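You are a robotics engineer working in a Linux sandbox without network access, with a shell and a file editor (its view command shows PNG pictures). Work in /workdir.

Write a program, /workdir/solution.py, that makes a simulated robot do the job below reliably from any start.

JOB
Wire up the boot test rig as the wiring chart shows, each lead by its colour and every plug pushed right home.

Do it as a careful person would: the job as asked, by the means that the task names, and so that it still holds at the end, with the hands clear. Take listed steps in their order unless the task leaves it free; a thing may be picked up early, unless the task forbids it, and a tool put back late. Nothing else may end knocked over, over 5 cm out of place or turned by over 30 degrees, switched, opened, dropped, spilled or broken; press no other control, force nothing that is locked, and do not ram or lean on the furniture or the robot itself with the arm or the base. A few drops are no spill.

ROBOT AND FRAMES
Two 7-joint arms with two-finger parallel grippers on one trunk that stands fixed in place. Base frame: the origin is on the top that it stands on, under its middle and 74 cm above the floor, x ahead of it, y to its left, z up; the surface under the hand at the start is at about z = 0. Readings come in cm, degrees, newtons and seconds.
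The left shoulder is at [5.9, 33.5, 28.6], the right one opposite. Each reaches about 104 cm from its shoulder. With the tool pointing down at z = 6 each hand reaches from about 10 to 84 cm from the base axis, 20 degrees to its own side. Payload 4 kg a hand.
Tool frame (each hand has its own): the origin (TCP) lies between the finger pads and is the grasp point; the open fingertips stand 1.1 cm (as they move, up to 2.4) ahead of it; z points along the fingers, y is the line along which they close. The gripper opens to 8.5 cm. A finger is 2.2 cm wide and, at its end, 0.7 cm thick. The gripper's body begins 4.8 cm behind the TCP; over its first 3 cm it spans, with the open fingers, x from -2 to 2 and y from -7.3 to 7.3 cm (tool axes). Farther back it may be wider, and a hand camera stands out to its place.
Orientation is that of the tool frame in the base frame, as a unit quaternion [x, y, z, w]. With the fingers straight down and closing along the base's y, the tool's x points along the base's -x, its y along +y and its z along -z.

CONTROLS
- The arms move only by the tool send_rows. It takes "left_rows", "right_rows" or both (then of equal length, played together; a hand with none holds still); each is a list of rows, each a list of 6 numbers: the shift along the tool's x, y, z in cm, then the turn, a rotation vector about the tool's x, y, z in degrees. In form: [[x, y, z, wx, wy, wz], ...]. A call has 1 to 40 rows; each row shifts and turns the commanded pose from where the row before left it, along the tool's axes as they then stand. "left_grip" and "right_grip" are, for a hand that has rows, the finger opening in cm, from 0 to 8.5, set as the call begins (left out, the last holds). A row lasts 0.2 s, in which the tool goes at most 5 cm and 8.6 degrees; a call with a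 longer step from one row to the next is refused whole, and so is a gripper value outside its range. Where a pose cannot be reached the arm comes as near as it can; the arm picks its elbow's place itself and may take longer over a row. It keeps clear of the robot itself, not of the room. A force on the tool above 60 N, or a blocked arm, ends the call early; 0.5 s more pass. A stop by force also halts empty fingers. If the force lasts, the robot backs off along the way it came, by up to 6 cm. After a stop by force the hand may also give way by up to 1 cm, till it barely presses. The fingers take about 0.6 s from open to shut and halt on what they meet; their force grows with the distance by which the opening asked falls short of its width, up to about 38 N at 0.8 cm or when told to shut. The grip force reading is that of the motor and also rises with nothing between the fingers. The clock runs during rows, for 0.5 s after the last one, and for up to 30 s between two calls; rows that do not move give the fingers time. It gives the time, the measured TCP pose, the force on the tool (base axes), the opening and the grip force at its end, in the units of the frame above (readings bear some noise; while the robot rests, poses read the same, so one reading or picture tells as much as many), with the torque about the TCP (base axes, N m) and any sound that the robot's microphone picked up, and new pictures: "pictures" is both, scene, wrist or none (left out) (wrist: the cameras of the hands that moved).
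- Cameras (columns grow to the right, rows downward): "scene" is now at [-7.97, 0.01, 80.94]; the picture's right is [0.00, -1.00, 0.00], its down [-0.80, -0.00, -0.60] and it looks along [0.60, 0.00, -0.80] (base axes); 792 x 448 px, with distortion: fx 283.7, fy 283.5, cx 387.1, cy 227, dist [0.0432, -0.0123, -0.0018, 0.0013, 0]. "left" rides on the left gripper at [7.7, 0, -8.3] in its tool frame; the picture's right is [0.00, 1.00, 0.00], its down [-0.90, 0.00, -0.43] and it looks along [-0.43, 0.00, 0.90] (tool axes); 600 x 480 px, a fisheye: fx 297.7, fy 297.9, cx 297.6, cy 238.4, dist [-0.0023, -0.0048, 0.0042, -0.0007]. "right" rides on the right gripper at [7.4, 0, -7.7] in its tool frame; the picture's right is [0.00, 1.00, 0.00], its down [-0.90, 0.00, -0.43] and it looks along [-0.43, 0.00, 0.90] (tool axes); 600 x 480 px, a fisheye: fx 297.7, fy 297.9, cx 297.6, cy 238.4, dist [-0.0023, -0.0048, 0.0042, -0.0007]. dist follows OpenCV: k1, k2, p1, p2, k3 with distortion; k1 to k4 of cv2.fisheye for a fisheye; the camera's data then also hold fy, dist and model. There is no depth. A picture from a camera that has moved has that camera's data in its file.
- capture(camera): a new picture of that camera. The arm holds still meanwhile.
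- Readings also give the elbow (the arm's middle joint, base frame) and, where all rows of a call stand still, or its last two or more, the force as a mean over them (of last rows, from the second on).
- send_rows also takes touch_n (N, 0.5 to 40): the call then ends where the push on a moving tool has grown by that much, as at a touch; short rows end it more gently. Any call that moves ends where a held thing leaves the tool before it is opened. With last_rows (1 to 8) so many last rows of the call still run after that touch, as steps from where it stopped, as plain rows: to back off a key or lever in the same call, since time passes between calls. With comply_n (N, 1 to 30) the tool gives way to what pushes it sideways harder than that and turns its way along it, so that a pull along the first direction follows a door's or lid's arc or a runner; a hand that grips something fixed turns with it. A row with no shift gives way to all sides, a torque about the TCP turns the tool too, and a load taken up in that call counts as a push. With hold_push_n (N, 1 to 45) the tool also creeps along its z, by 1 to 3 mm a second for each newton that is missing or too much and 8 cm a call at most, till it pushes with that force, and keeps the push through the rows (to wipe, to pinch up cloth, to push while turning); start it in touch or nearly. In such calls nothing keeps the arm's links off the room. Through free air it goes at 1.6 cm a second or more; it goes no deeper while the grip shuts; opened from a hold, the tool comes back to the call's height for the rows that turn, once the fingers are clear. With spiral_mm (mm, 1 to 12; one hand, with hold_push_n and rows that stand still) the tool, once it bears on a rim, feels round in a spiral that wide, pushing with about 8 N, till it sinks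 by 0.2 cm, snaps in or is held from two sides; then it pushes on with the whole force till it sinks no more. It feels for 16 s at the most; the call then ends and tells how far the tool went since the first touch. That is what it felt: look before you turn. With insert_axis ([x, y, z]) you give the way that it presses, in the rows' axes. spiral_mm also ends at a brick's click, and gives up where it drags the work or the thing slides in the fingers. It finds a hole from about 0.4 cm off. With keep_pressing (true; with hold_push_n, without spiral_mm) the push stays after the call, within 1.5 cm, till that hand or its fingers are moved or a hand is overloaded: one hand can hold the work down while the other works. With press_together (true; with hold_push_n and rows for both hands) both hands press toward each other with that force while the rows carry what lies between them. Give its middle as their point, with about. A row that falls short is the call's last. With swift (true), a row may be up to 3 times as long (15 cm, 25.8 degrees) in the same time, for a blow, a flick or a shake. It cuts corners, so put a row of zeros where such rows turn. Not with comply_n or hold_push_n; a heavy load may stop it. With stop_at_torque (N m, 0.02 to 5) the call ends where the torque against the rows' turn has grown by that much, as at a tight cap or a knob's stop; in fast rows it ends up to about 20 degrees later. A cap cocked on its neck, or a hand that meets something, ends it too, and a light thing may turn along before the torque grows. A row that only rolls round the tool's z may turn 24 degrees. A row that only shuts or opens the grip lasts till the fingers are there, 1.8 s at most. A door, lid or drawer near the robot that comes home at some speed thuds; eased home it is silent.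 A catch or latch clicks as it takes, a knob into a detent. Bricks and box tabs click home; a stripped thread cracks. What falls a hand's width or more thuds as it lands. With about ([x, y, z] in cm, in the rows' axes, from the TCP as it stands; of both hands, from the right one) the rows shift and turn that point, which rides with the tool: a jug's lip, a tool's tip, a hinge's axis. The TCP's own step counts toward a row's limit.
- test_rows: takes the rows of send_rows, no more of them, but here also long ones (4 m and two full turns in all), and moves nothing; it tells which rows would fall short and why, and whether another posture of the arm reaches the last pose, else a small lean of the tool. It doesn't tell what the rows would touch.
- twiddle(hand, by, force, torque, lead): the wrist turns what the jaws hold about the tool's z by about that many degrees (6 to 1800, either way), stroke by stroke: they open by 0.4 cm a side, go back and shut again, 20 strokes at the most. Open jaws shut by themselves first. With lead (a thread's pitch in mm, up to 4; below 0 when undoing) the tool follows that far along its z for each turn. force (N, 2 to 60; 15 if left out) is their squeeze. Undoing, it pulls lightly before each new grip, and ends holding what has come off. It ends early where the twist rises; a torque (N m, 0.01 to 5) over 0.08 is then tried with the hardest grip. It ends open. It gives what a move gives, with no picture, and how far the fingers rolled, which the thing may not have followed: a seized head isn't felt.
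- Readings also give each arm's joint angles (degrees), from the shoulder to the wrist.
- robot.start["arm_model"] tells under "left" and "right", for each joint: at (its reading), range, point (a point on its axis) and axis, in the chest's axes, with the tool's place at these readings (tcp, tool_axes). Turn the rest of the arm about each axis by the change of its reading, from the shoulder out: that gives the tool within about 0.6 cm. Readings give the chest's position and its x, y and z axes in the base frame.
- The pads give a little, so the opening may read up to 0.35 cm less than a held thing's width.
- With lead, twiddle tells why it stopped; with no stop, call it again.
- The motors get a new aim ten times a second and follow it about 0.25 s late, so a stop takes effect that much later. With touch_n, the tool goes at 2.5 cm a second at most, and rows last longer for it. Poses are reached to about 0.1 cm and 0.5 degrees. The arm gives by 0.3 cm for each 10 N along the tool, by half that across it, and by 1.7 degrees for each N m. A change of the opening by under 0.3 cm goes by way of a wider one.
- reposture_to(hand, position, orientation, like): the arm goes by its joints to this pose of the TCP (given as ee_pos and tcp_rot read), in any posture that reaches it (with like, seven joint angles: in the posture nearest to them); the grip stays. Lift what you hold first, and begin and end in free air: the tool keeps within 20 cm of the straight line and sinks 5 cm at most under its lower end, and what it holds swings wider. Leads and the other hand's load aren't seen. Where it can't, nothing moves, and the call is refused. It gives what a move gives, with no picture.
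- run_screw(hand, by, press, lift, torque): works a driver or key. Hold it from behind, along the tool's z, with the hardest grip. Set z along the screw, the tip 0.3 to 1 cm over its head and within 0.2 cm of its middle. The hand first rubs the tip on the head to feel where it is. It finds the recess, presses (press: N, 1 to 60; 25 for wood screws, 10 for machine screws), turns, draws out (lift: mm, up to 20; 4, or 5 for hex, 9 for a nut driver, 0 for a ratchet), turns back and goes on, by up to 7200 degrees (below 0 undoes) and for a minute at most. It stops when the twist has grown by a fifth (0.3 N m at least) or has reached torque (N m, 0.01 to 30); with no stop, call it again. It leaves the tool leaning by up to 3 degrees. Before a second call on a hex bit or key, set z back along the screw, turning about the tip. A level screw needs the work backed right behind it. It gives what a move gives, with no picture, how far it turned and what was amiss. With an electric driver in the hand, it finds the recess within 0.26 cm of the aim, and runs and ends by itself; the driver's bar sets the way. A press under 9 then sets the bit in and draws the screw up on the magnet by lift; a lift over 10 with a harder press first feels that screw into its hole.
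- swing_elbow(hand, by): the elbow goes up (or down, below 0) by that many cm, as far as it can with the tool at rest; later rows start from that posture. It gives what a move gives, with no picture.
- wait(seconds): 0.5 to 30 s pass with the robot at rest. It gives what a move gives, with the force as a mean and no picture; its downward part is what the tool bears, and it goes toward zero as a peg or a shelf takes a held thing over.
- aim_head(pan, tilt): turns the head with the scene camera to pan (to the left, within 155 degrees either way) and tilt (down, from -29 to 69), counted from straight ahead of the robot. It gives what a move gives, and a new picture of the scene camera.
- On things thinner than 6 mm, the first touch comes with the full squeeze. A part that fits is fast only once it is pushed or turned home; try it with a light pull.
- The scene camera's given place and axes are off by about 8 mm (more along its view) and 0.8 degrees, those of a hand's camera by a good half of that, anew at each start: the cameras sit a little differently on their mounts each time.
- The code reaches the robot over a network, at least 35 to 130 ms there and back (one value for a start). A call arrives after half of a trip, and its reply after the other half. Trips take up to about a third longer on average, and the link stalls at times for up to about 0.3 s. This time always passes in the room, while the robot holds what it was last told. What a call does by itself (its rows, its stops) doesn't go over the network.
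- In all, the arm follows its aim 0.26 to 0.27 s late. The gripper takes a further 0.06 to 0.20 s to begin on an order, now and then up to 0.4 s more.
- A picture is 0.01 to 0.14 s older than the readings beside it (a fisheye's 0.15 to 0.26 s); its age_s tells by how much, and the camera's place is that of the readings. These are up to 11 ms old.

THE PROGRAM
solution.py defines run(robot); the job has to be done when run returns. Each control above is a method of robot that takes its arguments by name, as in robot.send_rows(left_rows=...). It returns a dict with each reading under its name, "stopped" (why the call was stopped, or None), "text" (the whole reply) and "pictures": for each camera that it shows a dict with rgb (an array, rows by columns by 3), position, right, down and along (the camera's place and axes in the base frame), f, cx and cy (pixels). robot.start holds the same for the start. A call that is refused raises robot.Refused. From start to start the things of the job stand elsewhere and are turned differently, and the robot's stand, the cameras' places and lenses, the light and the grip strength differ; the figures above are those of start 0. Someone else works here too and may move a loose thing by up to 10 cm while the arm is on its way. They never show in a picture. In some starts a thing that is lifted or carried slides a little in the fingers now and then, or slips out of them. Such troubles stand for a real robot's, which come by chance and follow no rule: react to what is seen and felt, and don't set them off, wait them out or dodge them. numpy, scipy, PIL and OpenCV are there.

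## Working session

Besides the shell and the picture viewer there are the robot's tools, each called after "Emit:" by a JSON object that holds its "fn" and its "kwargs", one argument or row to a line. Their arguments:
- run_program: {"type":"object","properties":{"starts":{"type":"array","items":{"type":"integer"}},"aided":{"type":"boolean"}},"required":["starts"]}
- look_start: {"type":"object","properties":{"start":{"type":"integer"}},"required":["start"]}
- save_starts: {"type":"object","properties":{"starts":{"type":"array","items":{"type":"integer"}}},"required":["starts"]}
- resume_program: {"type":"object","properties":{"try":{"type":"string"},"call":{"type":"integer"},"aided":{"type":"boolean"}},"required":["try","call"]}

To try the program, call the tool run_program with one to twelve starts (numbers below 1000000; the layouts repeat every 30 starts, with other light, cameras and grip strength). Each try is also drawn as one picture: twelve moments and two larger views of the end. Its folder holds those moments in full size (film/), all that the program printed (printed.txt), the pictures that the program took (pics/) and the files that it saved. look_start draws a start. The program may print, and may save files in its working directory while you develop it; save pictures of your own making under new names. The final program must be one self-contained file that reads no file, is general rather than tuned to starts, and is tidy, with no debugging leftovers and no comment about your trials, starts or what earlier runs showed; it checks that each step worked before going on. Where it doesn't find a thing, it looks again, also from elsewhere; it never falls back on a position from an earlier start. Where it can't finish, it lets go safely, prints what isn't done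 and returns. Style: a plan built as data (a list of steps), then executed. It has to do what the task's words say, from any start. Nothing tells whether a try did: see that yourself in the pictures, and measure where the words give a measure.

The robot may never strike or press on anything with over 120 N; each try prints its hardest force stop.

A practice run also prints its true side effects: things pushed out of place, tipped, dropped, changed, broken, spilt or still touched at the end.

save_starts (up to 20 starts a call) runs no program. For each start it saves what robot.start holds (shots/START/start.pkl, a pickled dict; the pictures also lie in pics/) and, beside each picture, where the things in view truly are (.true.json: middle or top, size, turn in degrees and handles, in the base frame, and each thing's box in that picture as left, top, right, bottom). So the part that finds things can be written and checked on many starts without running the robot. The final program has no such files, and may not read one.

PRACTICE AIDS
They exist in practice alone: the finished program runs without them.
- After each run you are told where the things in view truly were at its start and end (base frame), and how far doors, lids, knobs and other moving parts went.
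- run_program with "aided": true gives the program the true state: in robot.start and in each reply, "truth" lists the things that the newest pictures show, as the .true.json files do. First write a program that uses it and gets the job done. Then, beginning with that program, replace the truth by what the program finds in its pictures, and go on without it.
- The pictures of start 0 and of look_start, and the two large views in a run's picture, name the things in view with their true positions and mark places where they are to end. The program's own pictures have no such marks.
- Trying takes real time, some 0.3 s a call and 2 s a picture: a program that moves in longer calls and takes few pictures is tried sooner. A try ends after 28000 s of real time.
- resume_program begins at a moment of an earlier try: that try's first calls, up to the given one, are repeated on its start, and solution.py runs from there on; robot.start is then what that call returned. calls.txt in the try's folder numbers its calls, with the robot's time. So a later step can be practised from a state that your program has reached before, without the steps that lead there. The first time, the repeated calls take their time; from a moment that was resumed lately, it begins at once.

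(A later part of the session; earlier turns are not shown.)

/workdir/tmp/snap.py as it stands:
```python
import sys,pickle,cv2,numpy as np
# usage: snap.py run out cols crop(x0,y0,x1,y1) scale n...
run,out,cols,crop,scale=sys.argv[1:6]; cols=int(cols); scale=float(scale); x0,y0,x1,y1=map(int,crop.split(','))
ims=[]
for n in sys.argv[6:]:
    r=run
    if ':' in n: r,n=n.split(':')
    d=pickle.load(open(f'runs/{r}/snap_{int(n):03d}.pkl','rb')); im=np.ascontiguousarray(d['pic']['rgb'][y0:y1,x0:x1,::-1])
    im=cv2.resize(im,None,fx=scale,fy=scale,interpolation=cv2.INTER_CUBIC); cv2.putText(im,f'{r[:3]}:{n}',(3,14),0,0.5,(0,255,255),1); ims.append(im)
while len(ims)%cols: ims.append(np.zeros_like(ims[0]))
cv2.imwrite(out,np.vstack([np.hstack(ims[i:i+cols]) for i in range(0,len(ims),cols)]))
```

```bash
cd /workdir; sed -n '112,200p;272,325p' runs/015_start15/printed.txt | cut -c1-215
```

```text
   > connect tester - 
   > overview 11.61911314078555 
      .  148.7 r n6 [37.51 11.77 16.82] yaw -0 w 2.56 F [0.7 0.2 0. ] q [ 28  58 -49  58  22  87 114]
      .  149.5 r n1 [37.48 11.77 16.83] yaw 0 w 2.56 F [-0.6 -1.3  0.7] q [ 28  58 -49  59  22  87 114] SNAP 18
   > loose_plugs black 
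     plug supply - banana [40.06 27.74  0.6 ] 6 score 0.89 true banana err [ 0.06 -0.05  0.  ] 1.4 tilt 90
     plug tester - banana [39.69 18.73  0.6 ] 5 score 0.76 true banana err [-1.11  0.04  0.  ] -0.0 tilt 90
      .  151.9 r n7 [37.54 18.37 11.56] yaw 5 w 2.15 F [-0.7 -0.3 -0.4] q [ 45  51 -37  75  44  63  95]
      .  152.7 r n1 [37.55 18.35 11.59] yaw 5 w 2.15 F [0.7 0.  0.3] q [ 45  51 -37  75  44  63  95] SNAP 19
Plug black into tester -: its plug wasn't where it had been seen
   > steady 
      .  154.0 r n1 [37.54 18.36 11.59] yaw 5 w 2.57 F [-0.3 -0.3  0. ] q [ 45  51 -37  75  44  63  95]
      .  154.8 r n1 [37.54 18.36 11.59] yaw 5 w 2.57 F [-0.2  0.2 -0.2] q [ 45  51 -37  75  44  63  95]
   > connect tester - 
   > overview 14.596807452013334 
   > park right
      .  157.8 r n9 [42.74 18.34 41.67] yaw 5 w 2.95 F [-1.   0.2  0.7] q [ 59  54 -33   1  43 118 131]
      .  164.6 l n11 [37.43 14.66 16.98] yaw 0 w 2.57 F [ 0.3 -0.2  0.9] q [  5  33 -28  97   5  71 146]
      .  165.4 l n1 [37.46 14.69 17.01] yaw 0 w 2.57 F [0.6 0.1 0.1] q [  5  33 -28  97   5  71 146] SNAP 20
   > loose_plugs black 
     plug supply - banana [40.1  27.78  0.6 ] 6 score 0.89 true banana err [ 0.11 -0.01  0.  ] 1.0 tilt 90
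   > plug_in black banana 
     in socket black None
   > overview 22.596807452013334 
      .  167.1 l n3 [37.46 22.55 17.08] yaw 3 w 2.57 F [ 0.3 -0.4  0.6] q [ -5  30 -26 102   5  70 155]
      .  167.9 l n1 [37.44 22.5  17.08] yaw 3 w 2.57 F [ 0.  -0.1 -0.1] q [ -5  30 -26 102   5  70 155] SNAP 21
   > loose_plugs black 
   > plug_in black banana 
     in socket black None
   > overview 6.5968074520133335 
      .  170.6 l n5 [32.45  6.67 21.95] yaw 0 w 2.57 F [0.2 0.2 0.2] q [ 14  29 -32  93   1  76 135]
      .  172.2 l n1 [32.33  6.56 21.94] yaw 0 w 2.57 F [0.  0.5 0.3] q [ 14  29 -32  93   1  76 135] SNAP 22
   > loose_plugs black 
     plug supply - banana [40.12 27.55  0.6 ] 4 score 0.88 true banana err [ 0.1  -0.24  0.  ] -1.3 tilt 90
   > plug_in black banana 
     in socket black None
   > overview 38.59680745201334 
      .  175.6 l n8 [34.56 38.63 19.89] yaw 18 w 2.57 F [ 0.8  0.  -0.6] q [-27  22 -18 106   3  73 169]
      .  177.2 l n1 [34.46 38.74 19.89] yaw 18 w 2.57 F [-0.2  0.  -0.3] q [-28  22 -18 107   3  73 169] SNAP 23
   > loose_plugs black 
     plug supply - banana [40.11 27.86  0.6 ] 4 score 0.91 true banana err [0.12 0.07 0.  ] -0.6 tilt 90
     plug tester - banana [40.28 18.89  0.6 ] 3 score 0.83 true banana err [-0.51  0.15  0.  ] -2.0 tilt 90
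   > plug_in black banana 
     in socket black None
      .  179.8 l n8 [37.99 18.71 11.41] yaw 3 w 2.19 F [-0.4 -0.2  0.3] q [ 23  18 -10 132  32  21 116]
      .  180.7 l n1 [38.01 18.75 11.45] yaw 3 w 2.19 F [0.2 0.2 0.2] q [ 23  18 -10 132  32  21 117] SNAP 24
   > take 1.2 
      .  182.5 l n5 [38.53 18.58  4.05] yaw 4 w 2.19 F [ 0.3 -0.1  0.4] q [ 38  31  10 135  44   4 103]
      .  184.2 l n5 [38.56 18.66  2.93] yaw 4 w 2.19 F [ 0.1  0.5 -0.8] q [ 42  34  15 136  44  -1 102]
      .  185.2 l n1 [38.54 18.66  2.97] yaw 4 w 1.43 F [-0.4 -0.7  0.5] q [ 42  34  15 136  44  -1 102]
      .  186.7 l n6 [38.56 18.72  2.62] yaw 4 w 1.43 F [-1.2  0.   0.5] q [ 43  34  16 136  44  -2 102] STOP stopped in row 5 (left hand): the force on the tool changed by as much
      .  187.9 l n1 [38.55 18.61  2.63] yaw 4 w 1.19 F [ 0.2 -0.6  0.5] q [ 43  34  16 136  44  -2 102]
     took True aim [38.57 18.63  2.56]
      .  202.1 l n18 [35.78 -4.94  7.13] yaw 0 w 1.19 F [1.  0.6 0.2] q [ 53  37  -9 106  32  34  93]
      .  202.9 l n1 [35.65 -5.07  7.15] yaw -0 w 1.19 F [-0.1  0.   0.5] q [ 53  37  -9 106  32  34  93]
   > push_home tester - 
      .  208.2 l n2 [38.55 -5.09  7.29] yaw -0 w 1.19 F [-1.   0.5 -0.4] q [ 44  41 -16  97  27  43 104] STOP stopped in row 2 (left hand): it sank and bears again, or is held from HEARD snap TEXT time: 208.2 | left
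      .  209.9 l n13 [38.55 -5.1   7.29] yaw -0 w 1.19 F [ 1.1 -0.2  0.3] q [ 44  41 -16  97  27  43 104] STOP stopped in row 5 (left hand): the force on the tool changed by as much
      .  210.9 l n1 [38.54 -5.1   7.28] yaw -0 w 2.2 F [-0.2  0.4 -0.4] q [ 44  41 -16  97  27  43 104]
      .  212.7 l n6 [37.99 -5.03 15.25] yaw -0 w 2.2 F [0.2 0.2 0. ] q [ 42  34 -20  94  24  54 108]
   > connect supply - 
   > overview 23.05880676118626 
      .  215.1 l n7 [37.37 23.02 17.08] yaw 3 w 2.62 F [0.4 0.7 0.6] q [ -6  29 -26 102   5  70 155]
      .  215.9 l n1 [37.36 23.02 17.07] yaw 3 w 2.62 F [ 0.4  0.6 -0.1] q [ -6  29 -26 102   5  70 155] SNAP 25
   > loose_plugs black 
     plug supply - banana [36.5  21.81  0.6 ] 61 score 0.95 true banana err [ 0.09 -0.09  0.  ] 0.1 tilt 90
   > shift supply - by_cable=False 
   > park left
      .  221.2 l n8 [42.81 23.17 42.82] yaw 3 w 3.02 F [0.9 0.9 0.2] q [ -3  26 -26  57   3 117 155]
      .  227.8 r n17 [33.51 15.9  16.15] yaw 59 w 2.95 F [-0.1  0.  -0.4] q [ 38  33 -34 103  42  30 142]
   > take 0.4 
      .  230.7 r n7 [33.09 16.1   4.06] yaw 59 w 1.36 F [-0.5 -0.1  0.3] q [ 55  43 -10 108  56   9 124]
      .  231.5 r n1 [33.27 16.12  3.9 ] yaw 59 w 1.36 F [ 1.1 -0.6  0.6] q [ 54  43 -10 108  56   9 124]
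      .  233.0 r n4 [33.3  15.97  3.08] yaw 58 w 1.36 F [-0.6 -0.7  0.1] q [ 56  44  -7 109  57   6 122]
      .  234.0 r n1 [33.31 15.97  3.1 ] yaw 58 w 0.73 F [-0.4 -1.1 -0.4] q [ 57  44  -7 109  57   6 122]
      .  235.9 r n6 [33.31 16.02  2.66] yaw 59 w 0.73 F [-0.3  0.   0.3] q [ 56  44  -7 108  57   7 122] STOP stopped in row 6 (right hand): the force on the tool changed by as muc
      .  237.3 r n1 [33.31 16.02  2.66] yaw 59 w 0.24 F [-0.4  0.1  0. ] q [ 56  44  -7 108  57   7 122]
     took True aim [33.32 16.02  2.61]
      .  241.4 r n11 [25.86 13.78  3.37] yaw -2 w 0.24 F [-0.1 -0.9 -0.3] q [ 90  46  14 100  26  34  75]
      .  242.3 r n1 [25.86 13.75  3.24] yaw -2 w 0.24 F [0.3 0.3 0.6] q [ 90  47  14 101  26  33  75]
      .  244.0 r n4 [25.86 13.77  2.64] yaw -2 w 0.24 F [ 0.  -0.2  1.4] q [ 90  47  14 101  26  33  75] STOP stopped in row 4 (right hand): the force on the tool changed by as muc
      .  245.5 r n1 [25.86 13.77  2.66] yaw -2 w 1.44 F [ 0.  -0.6  0.4] q [ 90  47  14 101  26  33  75]
      .  247.4 r n6 [25.25 13.73 10.65] yaw -2 w 1.44 F [-0.1 -0.3 -0.3] q [89 38 11 99 25 43 78]
Plug black into supply -: its plug lay out of reach
   > steady 
      .  248.4 r n1 [25.26 13.73 10.63] yaw -2 w 2.63 F [ 0.3  0.6 -0.2] q [89 38 11 99 25 43 78]
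      .  249.3 r n1 [25.25 13.73 10.96] yaw -2 w 2.63 F [-0.1 -0.1  0. ] q [89 38 11 98 25 44 79]
   > connect supply - 
   > overview 21.820940463807492 
   > connect meter IN 
   > overview -36.35147042134277 
   > park left
      .  365.6 l n8 [ 38.77 -26.68  21.44] yaw -0 w 2.99 F [-0.8  0.  -0.6] q [ 61  71 -28   2  28 110 118]
      .  372.3 r n9 [ 37.42 -36.36  17.  ] yaw -16 w 2.58 F [-0.2 -0.8 -0.3] q [-18  26 -13 104   2  69 168]
      .  373.2 r n1 [ 37.44 -36.36  17.05] yaw -16 w 2.58 F [0.3 0.2 0.3] q [-18  26 -13 104   2  69 168] SNAP 32
   > loose_plugs white 
     plug meter IN slim [ 31.2  -38.45   0.4 ] -34 score 0.96 true slim err [ 0.18 -0.03  0.  ] 1.2 tilt 90
     plug charger 5V wide [ 26.06 -45.87   0.45] -34 score 0.95 true wide err [ 0.12 -0.05 -0.05] 0.8 tilt 90
   > park right
      .  375.4 r n8 [ 42.83 -33.58  43.01] yaw -16 w 2.98 F [-0.2 -0.2 -0.6] q [-14  23 -16  59   0 117 162]
      .  382.6 l n23 [ 29.39 -37.36  11.58] yaw -34 w 2.32 F [0.  0.3 0.7] q [ 69  71 -32  22  36  84 133]
      .  383.4 l n1 [ 29.38 -37.35  11.54] yaw -34 w 2.32 F [ 0.5  0.  -0.3] q [ 69  71 -32  23  36  84 133] SNAP 33
   > take 1.3 
      .  385.3 l n5 [ 29.53 -37.2    3.86] yaw -34 w 2.32 F [ 0.2  0.  -0.1] q [ 67  74 -31  31  37  74 130]
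      .  386.7 l n4 [ 29.47 -37.24   2.94] yaw -34 w 2.32 F [-0.4 -0.4 -1. ] q [ 67  76 -31  30  37  74 131]
      .  387.7 l n1 [ 29.47 -37.24   2.95] yaw -34 w 1.6 F [ 0.1  1.5 -0.5] q [ 67  76 -31  30  37  74 131]
      .  389.6 l n6 [ 29.41 -37.21   2.56] yaw -34 w 1.64 F [0.4 0.5 0. ] q [ 67  75 -31  31  37  72 130] STOP stopped in row 6 (left hand): the force on the tool changed by as much
      .  390.6 l n1 [ 29.42 -37.21   2.56] yaw -34 w 1.27 F [ 0.  -0.4  0.5] q [ 67  75 -31  31  37  72 130]
     took True aim [ 29.44 -37.25   2.49]
      .  398.7 l n12 [ 36.77 -31.48   7.19] yaw -0 w 1.27 F [-0.3  0.3 -0.8] q [ 61  70 -26  34  32  78 103]
   > push_home meter IN 
      .  405.1 l n2 [ 38.63 -31.49   7.27] yaw -0 w 1.33 F [-1.5  0.5 -1.2] q [ 62  80 -28   8  28  94 115] STOP stopped in row 2 (left hand): it sank and bears again, or is held from HEARD snap TEXT time: 405.1 | l
      .  406.8 l n13 [ 38.62 -31.49   7.26] yaw -0 w 1.33 F [-0.5  0.6  0.7] q [ 62  80 -28   9  28  93 114] STOP stopped in row 5 (left hand): the force on the tool changed by as much
      .  407.8 l n1 [ 38.62 -31.49   7.26] yaw -0 w 2.37 F [ 0.7 -0.2  0. ] q [ 62  80 -28   9  28  93 114]
      .  409.7 l n6 [ 38.14 -31.27  12.59] yaw -0 w 2.37 F [ 0.7  0.3 -0.2] q [ 63  78 -25   2  26 100 116]
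   > give_back meter IN 
Plug white into meter IN: the left arm fell short of its aim
   > steady 
      .  411.1 l n1 [ 38.14 -31.28  12.59] yaw -0 w 2.58 F [ 0.3 -0.2  0.2] q [ 63  78 -25   2  26 100 116]
      .  411.9 l n1 [ 38.14 -31.28  12.59] yaw -0 w 2.58 F [ 0.   0.3 -0.7] q [ 63  78 -25   2  26 100 116]
   > connect meter IN 
   > overview -33.35127267595479 
   > park left
      .  413.2 l n8 [ 38.07 -31.04  14.66] yaw -0 w 3.03 F [ 0.1  0.1 -0.4] q [ 63  76 -25   2  26 102 116]
      .  419.9 r n9 [ 37.38 -33.4   17.  ] yaw -13 w 2.63 F [ 0.9 -0.8 -0.7] q [-15  27 -16 105   3  69 165]
      .  420.7 r n1 [ 37.4  -33.42  17.05] yaw -13 w 2.63 F [-0.8  0.1  0.4] q [-15  26 -16 105   3  69 165] SNAP 34
   > loose_plugs white 
     plug charger 5V wide [ 26.1  -46.05   0.45] -47 score 0.94 true wide err [ 0.11  0.04 -0.05] 1.1 tilt 90
   > plug_in white slim 
     in socket white (np.float32(0.8), 0.1, 'true slim err [-0.03 -0.05 -0.02] -0.0 tilt 88')
   > push_again meter IN 
   > park right
      .  423.1 r n8 [ 42.79 -33.01  42.86] yaw -13 w 3.05 F [0.3 0.7 0.4] q [-11  23 -15  59   0 118 164]
      .  433.5 l n40 [ 37.95 -31.38  13.93] yaw 0 w 2.32 F [-0.2 -0.2 -0.4] q [ 63  69 -25  23  31  88 108]
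      .  434.7 l n3 [ 37.96 -31.36   8.68] yaw 0 w 2.32 F [ 0.2 -0.6 -0.5] q [ 62  70 -25  30  31  81 105]
      .  436.4 l n5 [ 37.59 -31.47   6.82] yaw 0 w 2.32 F [0.4 0.2 0. ] q [ 61  70 -25  33  32  78 104]
      .  437.6 l n1 [ 37.56 -31.46   6.84] yaw 0 w 1.33 F [-0.4  0.3  0. ] q [ 61  70 -25  33  32  78 104]
   > push_home meter IN 
      .  454.9 l n2 [ 37.64 -31.43   6.89] yaw -1 w 1.28 F [-8.5  1.  -1.7] q [ 62  72 -24  28  30  81 107] TEXT time: 454.9 | left_ee_pos: [37.64, -31.43, 6.89] | left_tcp_rot: [0.012, 0.998, 0.011, 0.061] | left_f
      .  456.0 l n13 [ 37.63 -31.43   6.88] yaw -1 w 1.28 F [-0.6  0.   0.1] q [ 62  72 -24  28  30  81 107] STOP stopped in row 3 (left hand): the force on the tool changed by as much
      .  457.0 l n1 [ 37.63 -31.43   6.88] yaw -1 w 2.25 F [-0.4 -0.2 -0.5] q [ 62  72 -24  28  30  81 107]
      .  458.9 l n6 [ 36.97 -31.47  14.88] yaw -1 w 2.25 F [0.1 0.1 0.2] q [ 64  69 -24  19  30  92 110]
   > connect charger 5V 
```

```bash
cd /workdir; sed -n '185,285p' runs/015_start7/printed.txt | cut -c1-200; sed -n '310,350p' runs/015_start2/printed.txt | cut -c1-200
```

```text
   > connect tester USB 
   > overview -2.8471077291561624 
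      .  244.9 l n5 [37.44 -2.85 16.99] yaw -0 w 2.62 F [-1.  -0.2 -0.3] q [ 18  48 -45  76  16  78 120]
      .  245.7 l n1 [37.44 -2.88 16.97] yaw -0 w 2.62 F [-0.7  0.4 -0.1] q [ 18  48 -45  76  16  78 120] SNAP 24
   > loose_plugs blue 
     plug tester USB slim [29.22  0.33  0.4 ] 13 score 0.97 true slim err [-0.05  0.14 -0.2 ] 0.9 tilt 84
      .  248.0 l n7 [27.18 -0.16 11.4 ] yaw 13 w 2.29 F [ 0.1 -0.3  0. ] q [ 43  29 -28 114  32  43  75]
      .  248.7 l n1 [27.19 -0.15 11.45] yaw 13 w 2.29 F [ 0.6 -0.5  0.6] q [ 43  29 -28 114  32  43  75] SNAP 25
   > shift tester USB by_cable=True 
      .  253.3 l n4 [24.33 -1.19 15.93] yaw 39 w 2.29 F [ 0.5 -0.1 -0.7] q [ 40  24 -30 110  16  50  64]
   > take 0.4 
      .  255.3 l n7 [24.32 -1.33  3.71] yaw 39 w 1.38 F [ 0.3 -0.3  0.3] q [ 47  38 -21 116  26  30  54]
      .  256.7 l n4 [24.31 -1.24  2.85] yaw 39 w 1.38 F [0.  0.  0.9] q [ 47  39 -20 117  27  28  54]
      .  258.3 l n1 [24.33 -1.22  2.85] yaw 39 w 0.76 F [ 0.  -0.2 -0.7] q [ 47  39 -20 117  27  28  54] STOP stopped in row 1 (left hand): the held thing left the tool; the comman
      .  259.9 l n6 [24.36 -1.24  2.43] yaw 39 w 0.76 F [ 0.  -0.4 -0.5] q [ 47  40 -20 117  27  28  54] STOP stopped in row 5 (left hand): the force on the tool changed by as much
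      .  260.9 l n1 [24.36 -1.24  2.43] yaw 39 w 0.24 F [ 0.   0.4 -1.2] q [ 47  40 -20 117  27  28  54]
     took True aim [24.36 -1.29  2.36]
      .  263.7 l n5 [24.03 -6.15  3.18] yaw 26 w 0.24 F [1.1 0.8 0.5] q [ 49  43 -25 108  30  36  62]
      .  264.4 l n1 [24.04 -6.14  3.06] yaw 26 w 0.24 F [0.4 0.6 0. ] q [ 49  43 -24 108  30  35  62]
      .  266.2 l n5 [24.1  -6.1   2.42] yaw 26 w 0.24 F [0.7 0.5 1.1] q [ 49  44 -24 109  30  34  62] STOP stopped in row 5 (left hand): the force on the tool changed by as much
      .  267.2 l n1 [24.09 -6.14  2.44] yaw 26 w 1.44 F [0.5 0.3 0.1] q [ 49  44 -24 109  30  34  62]
      .  269.0 l n6 [23.53 -6.   10.4 ] yaw 26 w 1.44 F [-1.  -0.2  0.5] q [ 45  35 -30 106  25  46  66]
Plug blue into tester USB: something lay in the fingers' way
   > steady 
      .  270.0 l n1 [23.51 -6.11 10.36] yaw 26 w 2.63 F [-0.4  0.2 -0.4] q [ 45  35 -30 106  25  46  66]
      .  270.8 l n1 [23.5  -6.1  10.98] yaw 26 w 2.63 F [ 0.1  0.6 -0.2] q [ 45  35 -31 106  24  47  66]
   > connect tester USB 
   > overview 0.10791784008290728 
      .  272.9 l n7 [37.37  0.15 17.15] yaw -1 w 2.63 F [ 0.1 -0.2  0. ] q [ 11  49 -51  80  20  78 120]
      .  273.6 l n1 [37.4   0.16 17.1 ] yaw -0 w 2.63 F [-0.5 -0.3  0.6] q [ 12  49 -51  80  20  78 119] SNAP 26
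   > loose_plugs blue 
     plug tester USB slim [26.53 -1.48  0.4 ] 66 score 0.99 true slim err [-0.05  0.19 -0.5 ] 2.2 tilt 94
   > plug_in blue slim 
     in socket blue None
      .  277.3 l n13 [25.78 -3.57 11.4 ] yaw 66 w 2.32 F [0.  0.5 0.3] q [ 50  35 -25 103  24  54  27]
      .  278.0 l n1 [25.79 -3.55 11.38] yaw 66 w 2.32 F [-0.3  0.3  0.4] q [ 50  34 -25 103  24  54  27] SNAP 27
   > shift tester USB by_cable=True 
      .  282.5 l n2 [24.65 -5.68 15.89] yaw 67 w 2.32 F [-0.3  0.3 -0.7] q [ 44  29 -30 102  18  54  32]
   > take 0.4 
      .  284.4 l n7 [24.56 -5.66  3.8 ] yaw 67 w 1.45 F [ 0.2 -0.1  0.7] q [ 49  41 -22 109  26  35  25]
      .  285.9 l n4 [24.78 -5.75  2.71] yaw 67 w 1.45 F [ 0.2  0.9 -0.5] q [ 49  43 -22 108  26  34  25]
      .  286.8 l n1 [24.77 -5.75  2.71] yaw 67 w 0.65 F [-0.2  0.   0. ] q [ 49  43 -22 108  26  34  25]
      .  288.5 l n6 [24.74 -5.74  2.45] yaw 67 w 0.65 F [ 0.2 -0.2  0.5] q [ 50  43 -21 109  27  34  25] STOP stopped in row 6 (left hand): the force on the tool changed by as much
      .  289.5 l n1 [24.76 -5.75  2.44] yaw 67 w 0.12 F [ 0.6 -0.3  0.5] q [ 50  43 -21 109  27  34  25]
      .  290.5 l n1 [24.71 -5.74  2.46] yaw 67 w 1.44 F [-0.3 -0.6 -0.7] q [ 50  43 -21 109  27  33  25]
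      .  292.3 l n6 [24.17 -5.63 10.48] yaw 67 w 1.44 F [0.4 0.7 0. ] q [ 46  34 -27 106  22  45  28]
Plug blue into tester USB: the fingers closed to 0.12 cm on what should be 0.4 cm wide
   > steady 
      .  293.3 l n1 [24.16 -5.63 10.45] yaw 67 w 2.64 F [-0.2  0.   0.5] q [ 46  34 -27 106  22  45  28]
      .  294.1 l n1 [24.19 -5.65 10.96] yaw 67 w 2.64 F [-0.2  0.1 -0.6] q [ 46  34 -27 106  21  46  29]
   > connect tester USB 
   > overview -7.157589524487173 
      .  297.1 l n12 [37.32 -7.23 17.03] yaw -0 w 2.64 F [-0.7 -0.7  0.7] q [ 21  54 -51  69  22  82 114]
      .  297.9 l n1 [37.31 -7.11 17.01] yaw 0 w 2.64 F [0.5 0.7 0.5] q [ 21  54 -51  69  22  82 114] SNAP 28
   > loose_plugs blue 
     plug tester USB slim [26.47 -1.33  0.4 ] 67 score 0.98 true slim err [ 0.1   0.22 -0.5 ] 2.8 tilt 94
   > plug_in blue slim 
     in socket blue None
      .  301.4 l n13 [25.73 -3.3  11.42] yaw 67 w 2.28 F [-0.1  0.2  0. ] q [ 48  35 -26 103  25  54  26]
      .  302.2 l n1 [25.71 -3.27 11.42] yaw 67 w 2.28 F [-0.7 -0.2 -0.3] q [ 48  35 -26 103  25  54  26] SNAP 29
   > shift tester USB by_cable=True 
      .  306.2 l n2 [24.7  -5.29 15.95] yaw 69 w 2.28 F [0.4 0.2 0.1] q [ 43  29 -30 102  18  54  30]
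   > take 0.4 
      .  308.2 l n7 [24.77 -5.41  3.68] yaw 69 w 1.44 F [ 0.8 -0.7  0.6] q [ 48  41 -23 109  27  35  22]
      .  309.6 l n4 [24.79 -5.28  2.84] yaw 69 w 1.44 F [-0.3 -0.8 -0.2] q [ 48  42 -23 110  27  33  23]
      .  310.9 l n1 [24.79 -5.28  2.84] yaw 69 w 0.68 F [-0.2 -0.5  0. ] q [ 48  42 -23 110  27  33  23]
      .  312.6 l n6 [24.75 -5.32  2.45] yaw 69 w 0.68 F [-0.3  0.1  1.1] q [ 49  43 -22 110  28  33  22] STOP stopped in row 5 (left hand): the force on the tool changed by as much
      .  313.6 l n1 [24.75 -5.31  2.44] yaw 69 w 0.55 F [-1.   0.3  0.3] q [ 49  43 -22 110  28  33  22]
     took True aim [24.76 -5.31  2.36]
      .  315.6 l n7 [22.73 -7.65  3.19] yaw 36 w 0.55 F [ 0.2  0.4 -1.3] q [ 47  45 -31 107  36  38  44]
      .  316.4 l n1 [22.71 -7.6   3.02] yaw 36 w 0.55 F [-0.5  0.3 -0.7] q [ 47  45 -31 107  36  38  44]
      .  318.2 l n5 [22.8  -7.64  2.39] yaw 36 w 0.55 F [ 0.2  0.1 -0.2] q [ 48  46 -30 107  37  38  44] STOP stopped in row 5 (left hand): the force on the tool changed by as much
      .  319.4 l n1 [22.72 -7.61  2.42] yaw 36 w 1.41 F [-0.6  0.1 -0.3] q [ 48  46 -30 107  37  38  44]
      .  321.1 l n6 [22.15 -7.64 10.42] yaw 36 w 1.41 F [0.6 0.1 0.3] q [ 44  38 -37 104  30  48  49]
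Plug blue into tester USB: something lay in the fingers' way
   > steady 
      .  322.3 l n1 [22.16 -7.64 10.41] yaw 36 w 2.58 F [ 0.7 -0.5  0.3] q [ 44  38 -37 104  30  48  49]
      .  323.1 l n1 [22.15 -7.59 11.01] yaw 36 w 2.58 F [0.5 0.9 0.3] q [ 44  37 -37 104  29  49  49]
   > connect tester USB 
   > overview -4.049728573658436 
      .  325.4 l n8 [37.46 -3.99 16.81] yaw -0 w 2.58 F [-0.4  0.2  0.1] q [ 15  54 -56  74  25  82 113]
      .  326.2 l n1 [37.43 -4.03 16.81] yaw -0 w 2.58 F [0.  0.6 0.3] q [ 15  54 -56  74  25  82 113] SNAP 30
   > loose_plugs blue 
     plug tester USB slim [24.9  -4.27  0.4 ] 63 score 0.98 true slim err [0.07 0.   0.  ] 1.0 tilt 90
   > plug_in blue slim 
     in socket blue None
      .  329.6 l n12 [23.85 -6.15 11.53] yaw 63 w 2.27 F [ 0.6 -0.3  0.1] q [ 50  37 -30 100  28  57  24]
      .  330.4 l n1 [23.85 -6.14 11.54] yaw 63 w 2.27 F [-0.8  1.   0.8] q [ 50  37 -30  99  28  57  24] SNAP 31
   > take 1.3 
      .  332.1 l n5 [24.   -6.14  3.85] yaw 63 w 2.27 F [-0.1 -0.5  0.1] q [ 53  45 -26 103  34  47  19]
      .  333.5 l n4 [23.88 -6.12  2.87] yaw 63 w 2.27 F [ 0.5 -0.4 -0.4] q [ 53  46 -26 103  34  46  19]
      .  334.5 l n1 [23.88 -6.12  2.95] yaw 63 w 1.58 F [-0.5  0.9 -0.8] q [ 53  46 -26 103  34  45  19]
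      .  336.2 l n6 [23.88 -6.06  2.54] yaw 63 w 1.58 F [0.6 0.5 0.6] q [ 53  46 -25 104  34  45  19] STOP stopped in row 6 (left hand): the force on the tool changed by as much
      .  337.6 l n1 [23.88 -6.08  2.55] yaw 63 w 1.26 F [-0.5 -0.6 -0.4] q [ 53  46 -25 104  34  45  19]
     took True aim [23.9  -6.06  2.49]
      .  347.3 l n16 [ 36.7  -10.43   7.18] yaw 0 w 1.34 F [-0.9  0.4 -0.5] q [ 35  50 -40  91  48  54  85]
   > push_home tester USB 
      .  355.1 l n2 [ 38.14 -10.59   7.33] yaw -1 w 1.26 F [-1.8  0.2 -0.9] q [ 33  53 -42  84  44  60  93] STOP stopped in row 2 (left hand): it sank and bears again, or is held from HEARD snap TEXT 
      .  356.8 l n12 [ 38.14 -10.59   7.32] yaw -1 w 1.26 F [0.6 1.  0.2] q [ 33  53 -42  84  44  60  93] STOP stopped in row 6 (left hand): the force on the tool changed by as much
      .  358.3 l n1 [ 38.13 -10.59   7.32] yaw -1 w 2.26 F [-0.2  0.3  0.3] q [ 33  53 -42  84  44  60  93]
      .  360.1 l n6 [ 37.53 -10.57  15.43] yaw -1 w 2.26 F [ 0.  -0.2 -0.6] q [ 32  47 -46  80  39  70  97]
   > connect meter OUT 
   > overview -16.94524816697307 
   > park left
      .  405.1 l n8 [ 36.33 -26.49  26.62] yaw 0 w 2.98 F [ 0.4 -0.4 -0.1] q [ 62  65 -33   7  32 110 114]
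      .  411.9 r n11 [ 32.18 -17.39  17.19] yaw 0 w 2.57 F [-0.8 -0.5 -0.1] q [  5  26 -24 108   1  66 151]
      .  412.7 r n1 [ 32.21 -17.42  17.22] yaw 0 w 2.57 F [-0.3  0.6  0. ] q [  5  26 -24 108   1  66 151] SNAP 29
   > loose_plugs blue 
     plug tester USB slim [22.51 -5.95  0.4 ] 4 score 0.99 true slim err [-0.02 -0.02  0.  ] 0.7 tilt 90
     plug meter OUT wide [ 22.99 -14.96   0.45] 3 score 0.99 true wide err [-0.04 -0.03 -0.05] -0.4 tilt 90
   > park right
      .  415.3 r n8 [ 42.28 -16.7   42.31] yaw 0 w 2.98 F [-0.3  0.7  0. ] q [  8  28 -23  54   1 118 151]
      .  421.6 l n20 [ 20.82 -14.73  11.26] yaw 3 w 2.6 F [ 1.3 -0.5 -0.7] q [ 57  42 -33  92  36  56  72]
      .  422.4 l n1 [ 20.85 -14.71  11.3 ] yaw 3 w 2.6 F [ 0.3 -0.5  0.6] q [ 57  42 -33  92  36  56  72] SNAP 30
   > take 1.6 
      .  424.1 l n5 [ 21.06 -15.1    3.86] yaw 3 w 2.6 F [ 0.4 -1.  -0.6] q [ 60  48 -29  95  42  47  67]
      .  425.5 l n4 [ 20.94 -15.19   3.11] yaw 3 w 2.6 F [-0.5 -0.5 -0.7] q [ 60  49 -28  95  42  46  66]
      .  426.5 l n1 [ 20.93 -15.18   3.1 ] yaw 3 w 1.87 F [-0.2 -0.3 -0.9] q [ 60  49 -28  95  42  46  66]
      .  427.7 l n7 [ 20.95 -15.19   2.91] yaw 3 w 1.87 F [ 0.   0.1 -1. ] q [ 60  50 -28  95  42  46  66] STOP stopped in row 4 (left hand): the force on the tool changed by as much
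      .  428.7 l n1 [ 20.95 -15.19   2.91] yaw 3 w 2.6 F [ 0.2  0.5 -0.4] q [ 60  50 -28  95  42  46  66]
      .  430.5 l n6 [ 20.49 -15.09  10.82] yaw 3 w 2.6 F [ 0.5  0.6 -0.2] q [ 58  42 -33  93  36  56  71]
     took False aim [ 21.03 -15.05   2.49]
   > shift meter OUT by_cable=True 
      .  434.9 l n2 [ 17.99 -14.97  15.76] yaw 3 w 2.6 F [-1.4 -0.2  0.6] q [ 52  39 -40  89  28  62  78]
   > take 0.4 
      .  436.9 l n7 [ 18.07 -15.3    3.93] yaw 3 w 1.38 F [-0.3  0.9  0. ] q [ 56  50 -33  94  35  47  72]
      .  437.7 l n1 [ 18.17 -15.18   3.85] yaw 4 w 1.38 F [1.  0.1 0.3] q [ 56  50 -34  94  35  47  72]
      .  439.2 l n5 [ 18.15 -15.09   2.79] yaw 4 w 1.38 F [ 0.9 -0.3  0.1] q [ 56  51 -33  95  36  46  71]
      .  440.2 l n1 [ 18.15 -15.11   2.78] yaw 4 w 0.72 F [ 0.2  0.1 -0.2] q [ 56  51 -33  95  36  46  71]
      .  441.6 l n6 [ 18.15 -15.07   2.44] yaw 4 w 0.72 F [-0.2  0.2  1.4] q [ 56  51 -32  95  36  45  71] STOP stopped in row 4 (left hand): the force on the tool changed by as much
      .  442.6 l n1 [ 18.14 -15.07   2.44] yaw 4 w 0.27 F [0.3 0.6 0.4] q [ 56  51 -33  95  36  45  71]
     took True aim [ 18.11 -15.11   2.36]
      .  445.1 l n5 [ 17.94 -10.75   3.2 ] yaw 1 w 0.27 F [-0.6  0.1 -0.3] q [ 53  47 -33 104  38  41  72]
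      .  445.9 l n1 [ 18.   -10.83   3.06] yaw 1 w 0.27 F [-0.3 -0.6  1. ] q [ 53  47 -33 104  38  41  72]
      .  447.7 l n5 [ 18.03 -10.81   2.4 ] yaw 1 w 0.27 F [ 0.2 -0.6  0.9] q [ 54  48 -33 104  38  40  71] STOP stopped in row 5 (left hand): the force on the tool changed by as much
      .  448.7 l n1 [ 18.03 -10.82   2.42] yaw 1 w 1.4 F [-0.3 -0.6  0.5] q [ 54  48 -33 104  38  40  71]
      .  450.5 l n6 [ 17.43 -10.88  10.38] yaw 1 w 1.4 F [0.9 0.  0.6] q [ 50  40 -39 101  32  50  76]
Plug blue into meter OUT: something lay in the fingers' way
   > steady 
      .  451.7 l n1 [ 17.42 -10.89  10.37] yaw 1 w 2.6 F [0.3 0.5 1.5] q [ 50  40 -39 101  32  50  76]
      .  452.4 l n1 [ 17.4  -10.81  11.06] yaw 1 w 2.6 F [ 0.5  0.5 -0.2] q [ 50  39 -40 101  31  51  76]
   > connect meter OUT 
```

```bash
cd /workdir; python tmp/snap.py 015_start15 tmp/a.png 3 0,0,600,480 0.85 18 19 21 015_start2:30 015_start7:25 015_start7:27
```

```text
(no output)
```

View /workdir/tmp/a.png

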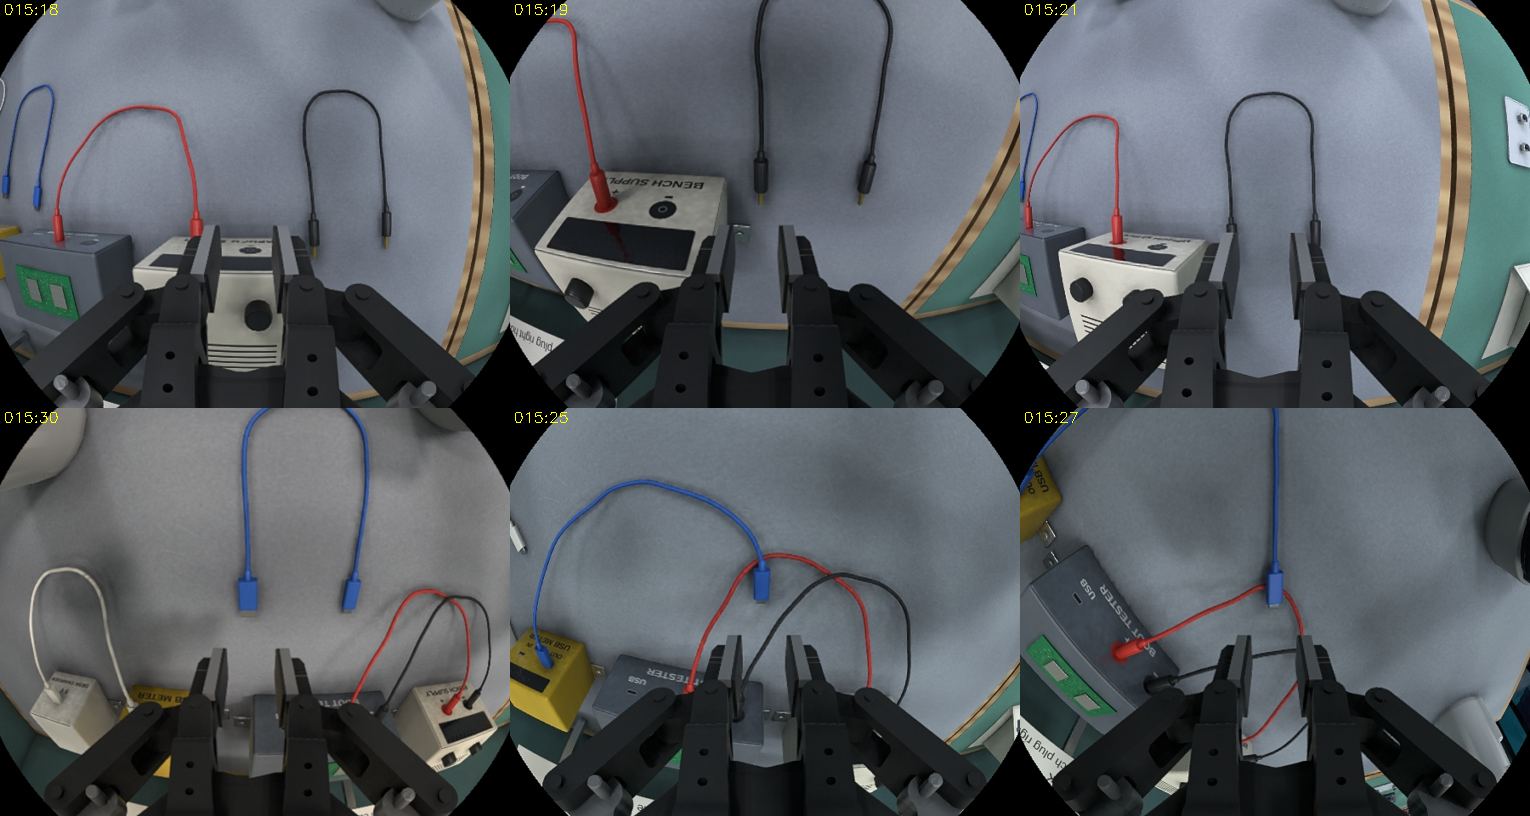

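```bash
cd /workdir; rm -f tmp/top_*.png; (python tmp/tp.py 'runs/014*/snap*' 'runs/015_start2/snap*' 'runs/015_start7/snap*' 'runs/008_start1/snap*' > tmp/o1.txt &  python tmp/tp.py 'runs/015_start8/snap*' 'runs/015_start1*/snap*' 'runs/015_start22/snap*' > tmp/o2.txt; wait); cat tmp/o1.txt tmp/o2.txt > tmp/o.txt; grep -c ' ok ' tmp/o.txt; grep -E 'FALSE|KIND|MISSED' tmp/o.txt; grep ' ok black' tmp/o.txt | awk '{print}' | cut -c1-110 | awk 'NR%2==0'
```

```text
491
008_start1 055 MISSED black banana [35.87 25.4   0.6 ]
014_start0 015 KIND white wide {'slim': 0.94, 'wide': 0.94} [0.09 0.1 ] 0.6 h20 a29 
015_start2 017 FALSE black banana {'banana': 0.86} [-1.46 -0.43] -4.6 h19 a39 [28.7  15.51  0.6 ]
015_start2 035 FALSE black banana {'banana': 0.71} [-13.61   3.03] -76.5 h28 a15 [21.39  3.03  0.6 ]
015_start7 040 FALSE red banana {'banana': 0.85} [-0.14  4.06] 5.8 h27 a41 [39.79 16.18  0.6 ]
015_start7 043 FALSE red banana {'banana': 0.85} [-0.25  1.29] 4.7 h27 a18 [39.72 13.4   0.6 ]
015_start7 047 FALSE red banana {'banana': 0.85} [-0.14  4.1 ] 5.4 h27 a41 [39.79 16.22  0.6 ]
015_start7 054 FALSE red banana {'banana': 0.87} [-0.06  4.01] 6.1 h27 a41 [39.87 16.12  0.6 ]
015_start1 013 FALSE black banana {'banana': 0.71} [-1.37  0.1 ] 1.1 h27 a17 [39.43 18.76  0.6 ]
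015_start1 018 FALSE black banana {'banana': 0.76} [-1.11  0.04] -0.0 h26 a18 [39.69 18.73  0.6 ]
015_start1 039 FALSE black banana {'banana': 0.75} [-13.95   3.71] -82.1 h26 a24 [26.05 -1.29  0.6 ]
015_start1 041 FALSE red banana {'banana': 0.86} [-0.08  4.03] 5.2 h27 a41 [39.92 11.13  0.6 ]
015_start1 042 FALSE blue slim {'slim': 0.87, 'wide': 0.82} [0.07 4.48] 2.0 h27 a43 [ 40.   -11.02   0.4 ]
015_start1 043 FALSE blue slim {'slim': 0.86, 'wide': 0.84} [0.06 3.49] 2.4 h27 a37 [ 39.99 -12.01   0.4 ]
015_start1 044 FALSE red banana {'banana': 0.78} [-0.59  1.17] 6.2 h26 a17 [39.41  8.27  0.6 ]
015_start1 044 FALSE blue slim {'slim': 0.88, 'wide': 0.87} [ 0.15 -3.85] 0.4 h26 a39 [ 40.08 -19.35   0.4 ]
015_start1 046 FALSE black banana {'banana': 0.77} [-13.77   3.34] -80.2 h27 a18 [26.23 -1.66  0.6 ]
015_start1 049 FALSE blue slim {'slim': 0.88, 'wide': 0.82} [0.04 4.39] 5.5 h26 a43 [ 39.97 -11.11   0.4 ]
015_start1 050 FALSE blue slim {'slim': 0.86, 'wide': 0.84} [0.06 3.39] 4.3 h27 a37 [ 39.99 -12.11   0.4 ]
015_start1 051 FALSE blue slim {'slim': 0.77, 'wide': 0.69} [-0.43  1.17] 4.8 h27 a17 [ 39.5  -14.33   0.4 ]
015_start1 053 FALSE black banana {'banana': 0.71} [-13.86   3.43] -81.5 h27 a24 [26.14 -1.57  0.6 ]
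015_start1 056 FALSE blue slim {'slim': 0.86, 'wide': 0.84} [0.1  4.38] 4.3 h27 a43 [ 40.03 -11.12   0.4 ]
015_start1 057 FALSE blue slim {'slim': 0.86, 'wide': 0.84} [0.14 3.43] 3.5 h26 a37 [ 40.07 -12.07   0.4 ]
015_start1 012 FALSE white slim {'slim': 0.74, 'wide': 0.74} [-35.56  17.25] -51.7 h26 a44 [15.01 10.98  0.4 ]
015_start1 022 KIND white wide {'slim': 0.76, 'wide': 0.65} [ 0.   -0.11] 1.6 h26 a44 
015_start2 011 KIND white wide {'slim': 0.95, 'wide': 0.93} [0.02 0.2 ] 0.9 h27 a8 
015_start2 014 KIND white wide {'slim': 0.93, 'wide': 0.93} [0.06 0.18] 0.9 h28 a5 
015_start2 015 KIND white wide {'slim': 0.94, 'wide': 0.92} [0.09 0.18] 0.1 h19 a30 
015_start8 031 FALSE black banana {'banana': 0.8} [-14.     3.98] -80.0 h27 a16 [26.    3.98  0.6 ]
008_start1 011 ok black banana {'banana': 0.78} [-0.02 -0.25] 0.7 h28 a32 
008_start1 036 ok black banana {'banana': 0.77} [-0.09 -0.39] -1.1 h28 a38 
008_start1 042 ok black banana {'banana': 0.79} [-0.09 -0.25] 1.3 h28 a39 
008_start1 048 ok black banana {'banana': 0.91} [ 0.1  -0.16] -0.9 h28 a25 
008_start1 049 ok black banana {'banana': 0.93} [ 0.05 -0.03] 0.8 h15 a37 
008_start1 054 ok black banana {'banana': 0.82} [-0.41 -0.  ] -0.8 h28 a27 
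014_start0 013 ok black banana {'banana': 0.91} [ 0.   -0.01] -1.0 h27 a3 
014_start0 020 ok black banana {'banana': 0.93} [-0.08 -0.53] -7.2 h28 a43 
014_start0 022 ok black banana {'banana': 0.83} [ 0.01 -0.11] 0.7 h27 a32 
014_start0 023 ok black banana {'banana': 0.85} [-0.09 -0.09] -0.2 h18 a37 
014_start0 025 ok black banana {'banana': 0.79} [-0.03 -0.12] 1.4 h18 a45 
014_start0 026 ok black banana {'banana': 0.88} [ 0.03 -0.07] -0.1 h27 a27 
014_start0 027 ok black banana {'banana': 0.9} [-0.01 -0.05] 0.8 h18 a36 
014_start0 029 ok black banana {'banana': 0.8} [ 0.09 -0.13] 0.5 h18 a30 
015_start2 013 ok black banana {'banana': 0.95} [ 0.1  -0.07] 0.3 h27 a15 
015_start2 014 ok black banana {'banana': 0.91} [-0.01 -0.26] 0.4 h28 a41 
015_start2 015 ok black banana {'banana': 0.91} [-0.05 -0.06] 1.0 h19 a48 
015_start2 016 ok black banana {'banana': 0.88} [ 0.08 -0.04] -0.7 h27 a11 
015_start2 018 ok black banana {'banana': 0.89} [ 0.02 -0.05] -0.8 h28 a10 
015_start2 019 ok black banana {'banana': 0.93} [0.05 0.04] 0.5 h18 a29 
015_start2 021 ok black banana {'banana': 0.94} [ 0.06 -0.03] -0.2 h28 a12 
015_start7 012 ok black banana {'banana': 0.87} [0.   0.04] 0.2 h27 a37 
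015_start7 013 ok black banana {'banana': 0.83} [-0.05  0.19] 0.9 h27 a6 
015_start7 014 ok black banana {'banana': 0.9} [-0.01  0.11] 0.1 h27 a20 
015_start7 016 ok black banana {'banana': 0.8} [-0.97  0.15] 3.1 h27 a38 
015_start7 018 ok black banana {'banana': 0.88} [-0.04  0.11] 0.1 h27 a8 
015_start7 019 ok black banana {'banana': 0.86} [0.05 0.17] 0.3 h19 a27 
015_start7 021 ok black banana {'banana': 0.96} [0.13 0.05] 0.3 h18 a32 
015_start1 014 ok black banana {'banana': 0.91} [0.06 0.05] 0.5 h26 a38 
015_start1 018 ok black banana {'banana': 0.89} [ 0.06 -0.05] 1.4 h26 a32 
015_start1 019 ok black banana {'banana': 0.86} [-0.09 -0.04] 2.1 h18 a39 
015_start1 022 ok black banana {'banana': 0.88} [ 0.1  -0.24] -1.3 h32 a36 
015_start1 023 ok black banana {'banana': 0.83} [-0.51  0.15] -2.0 h30 a35 
015_start1 024 ok black banana {'banana': 0.85} [ 0.04 -0.02] 2.6 h17 a39 
015_start1 026 ok black banana {'banana': 0.95} [ 0.16 -0.06] 0.3 h27 a13 
015_start1 012 ok black banana {'banana': 0.86} [-0.11  0.03] 0.2 h26 a35 
015_start1 013 ok black banana {'banana': 0.88} [0.01 0.16] 0.1 h26 a12 
015_start1 014 ok black banana {'banana': 0.88} [-0.08 -0.04] 0.4 h26 a25 
015_start1 015 ok black banana {'banana': 0.85} [-0.19 -0.01] 2.6 h18 a36 
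015_start1 017 ok black banana {'banana': 0.91} [-0.05  0.06] 1.2 h18 a29 
015_start2 013 ok black banana {'banana': 0.96} [0.07 0.  ] 0.6 h27 a26 
015_start2 020 ok black banana {'banana': 0.94} [-0.1  -0.32] -2.8 h27 a44 
015_start2 022 ok black banana {'banana': 0.74} [-0.08 -0.49] -3.0 h27 a47 
015_start2 024 ok black banana {'banana': 0.95} [-0.01 -0.12] -0.3 h27 a36 
015_start2 026 ok black banana {'banana': 0.94} [-0.07 -0.24] -1.9 h28 a39 
015_start2 028 ok black banana {'banana': 0.95} [-0.06 -0.02] -1.2 h27 a22 
015_start2 029 ok black banana {'banana': 0.93} [-0.01  0.03] 0.8 h19 a34 
015_start2 031 ok black banana {'banana': 0.89} [-0.37  0.02] 1.8 h19 a29 
015_start8 013 ok black banana {'banana': 0.96} [0.07 0.08] -0.1 h28 a21 
015_start8 014 ok black banana {'banana': 0.94} [ 0.02 -0.05] -0.8 h28 a25 
015_start8 015 ok black banana {'banana': 0.77} [-0.28 -0.41] -4.2 h19 a36 
015_start8 018 ok black banana {'banana': 0.96} [0.04 0.03] -0.3 h28 a20 
015_start8 019 ok black banana {'banana': 0.95} [-0.13 -0.04] -1.2 h18 a28 
015_start8 020 ok black banana {'banana': 0.85} [ 0.06 -0.07] 1.3 h28 a19 
```

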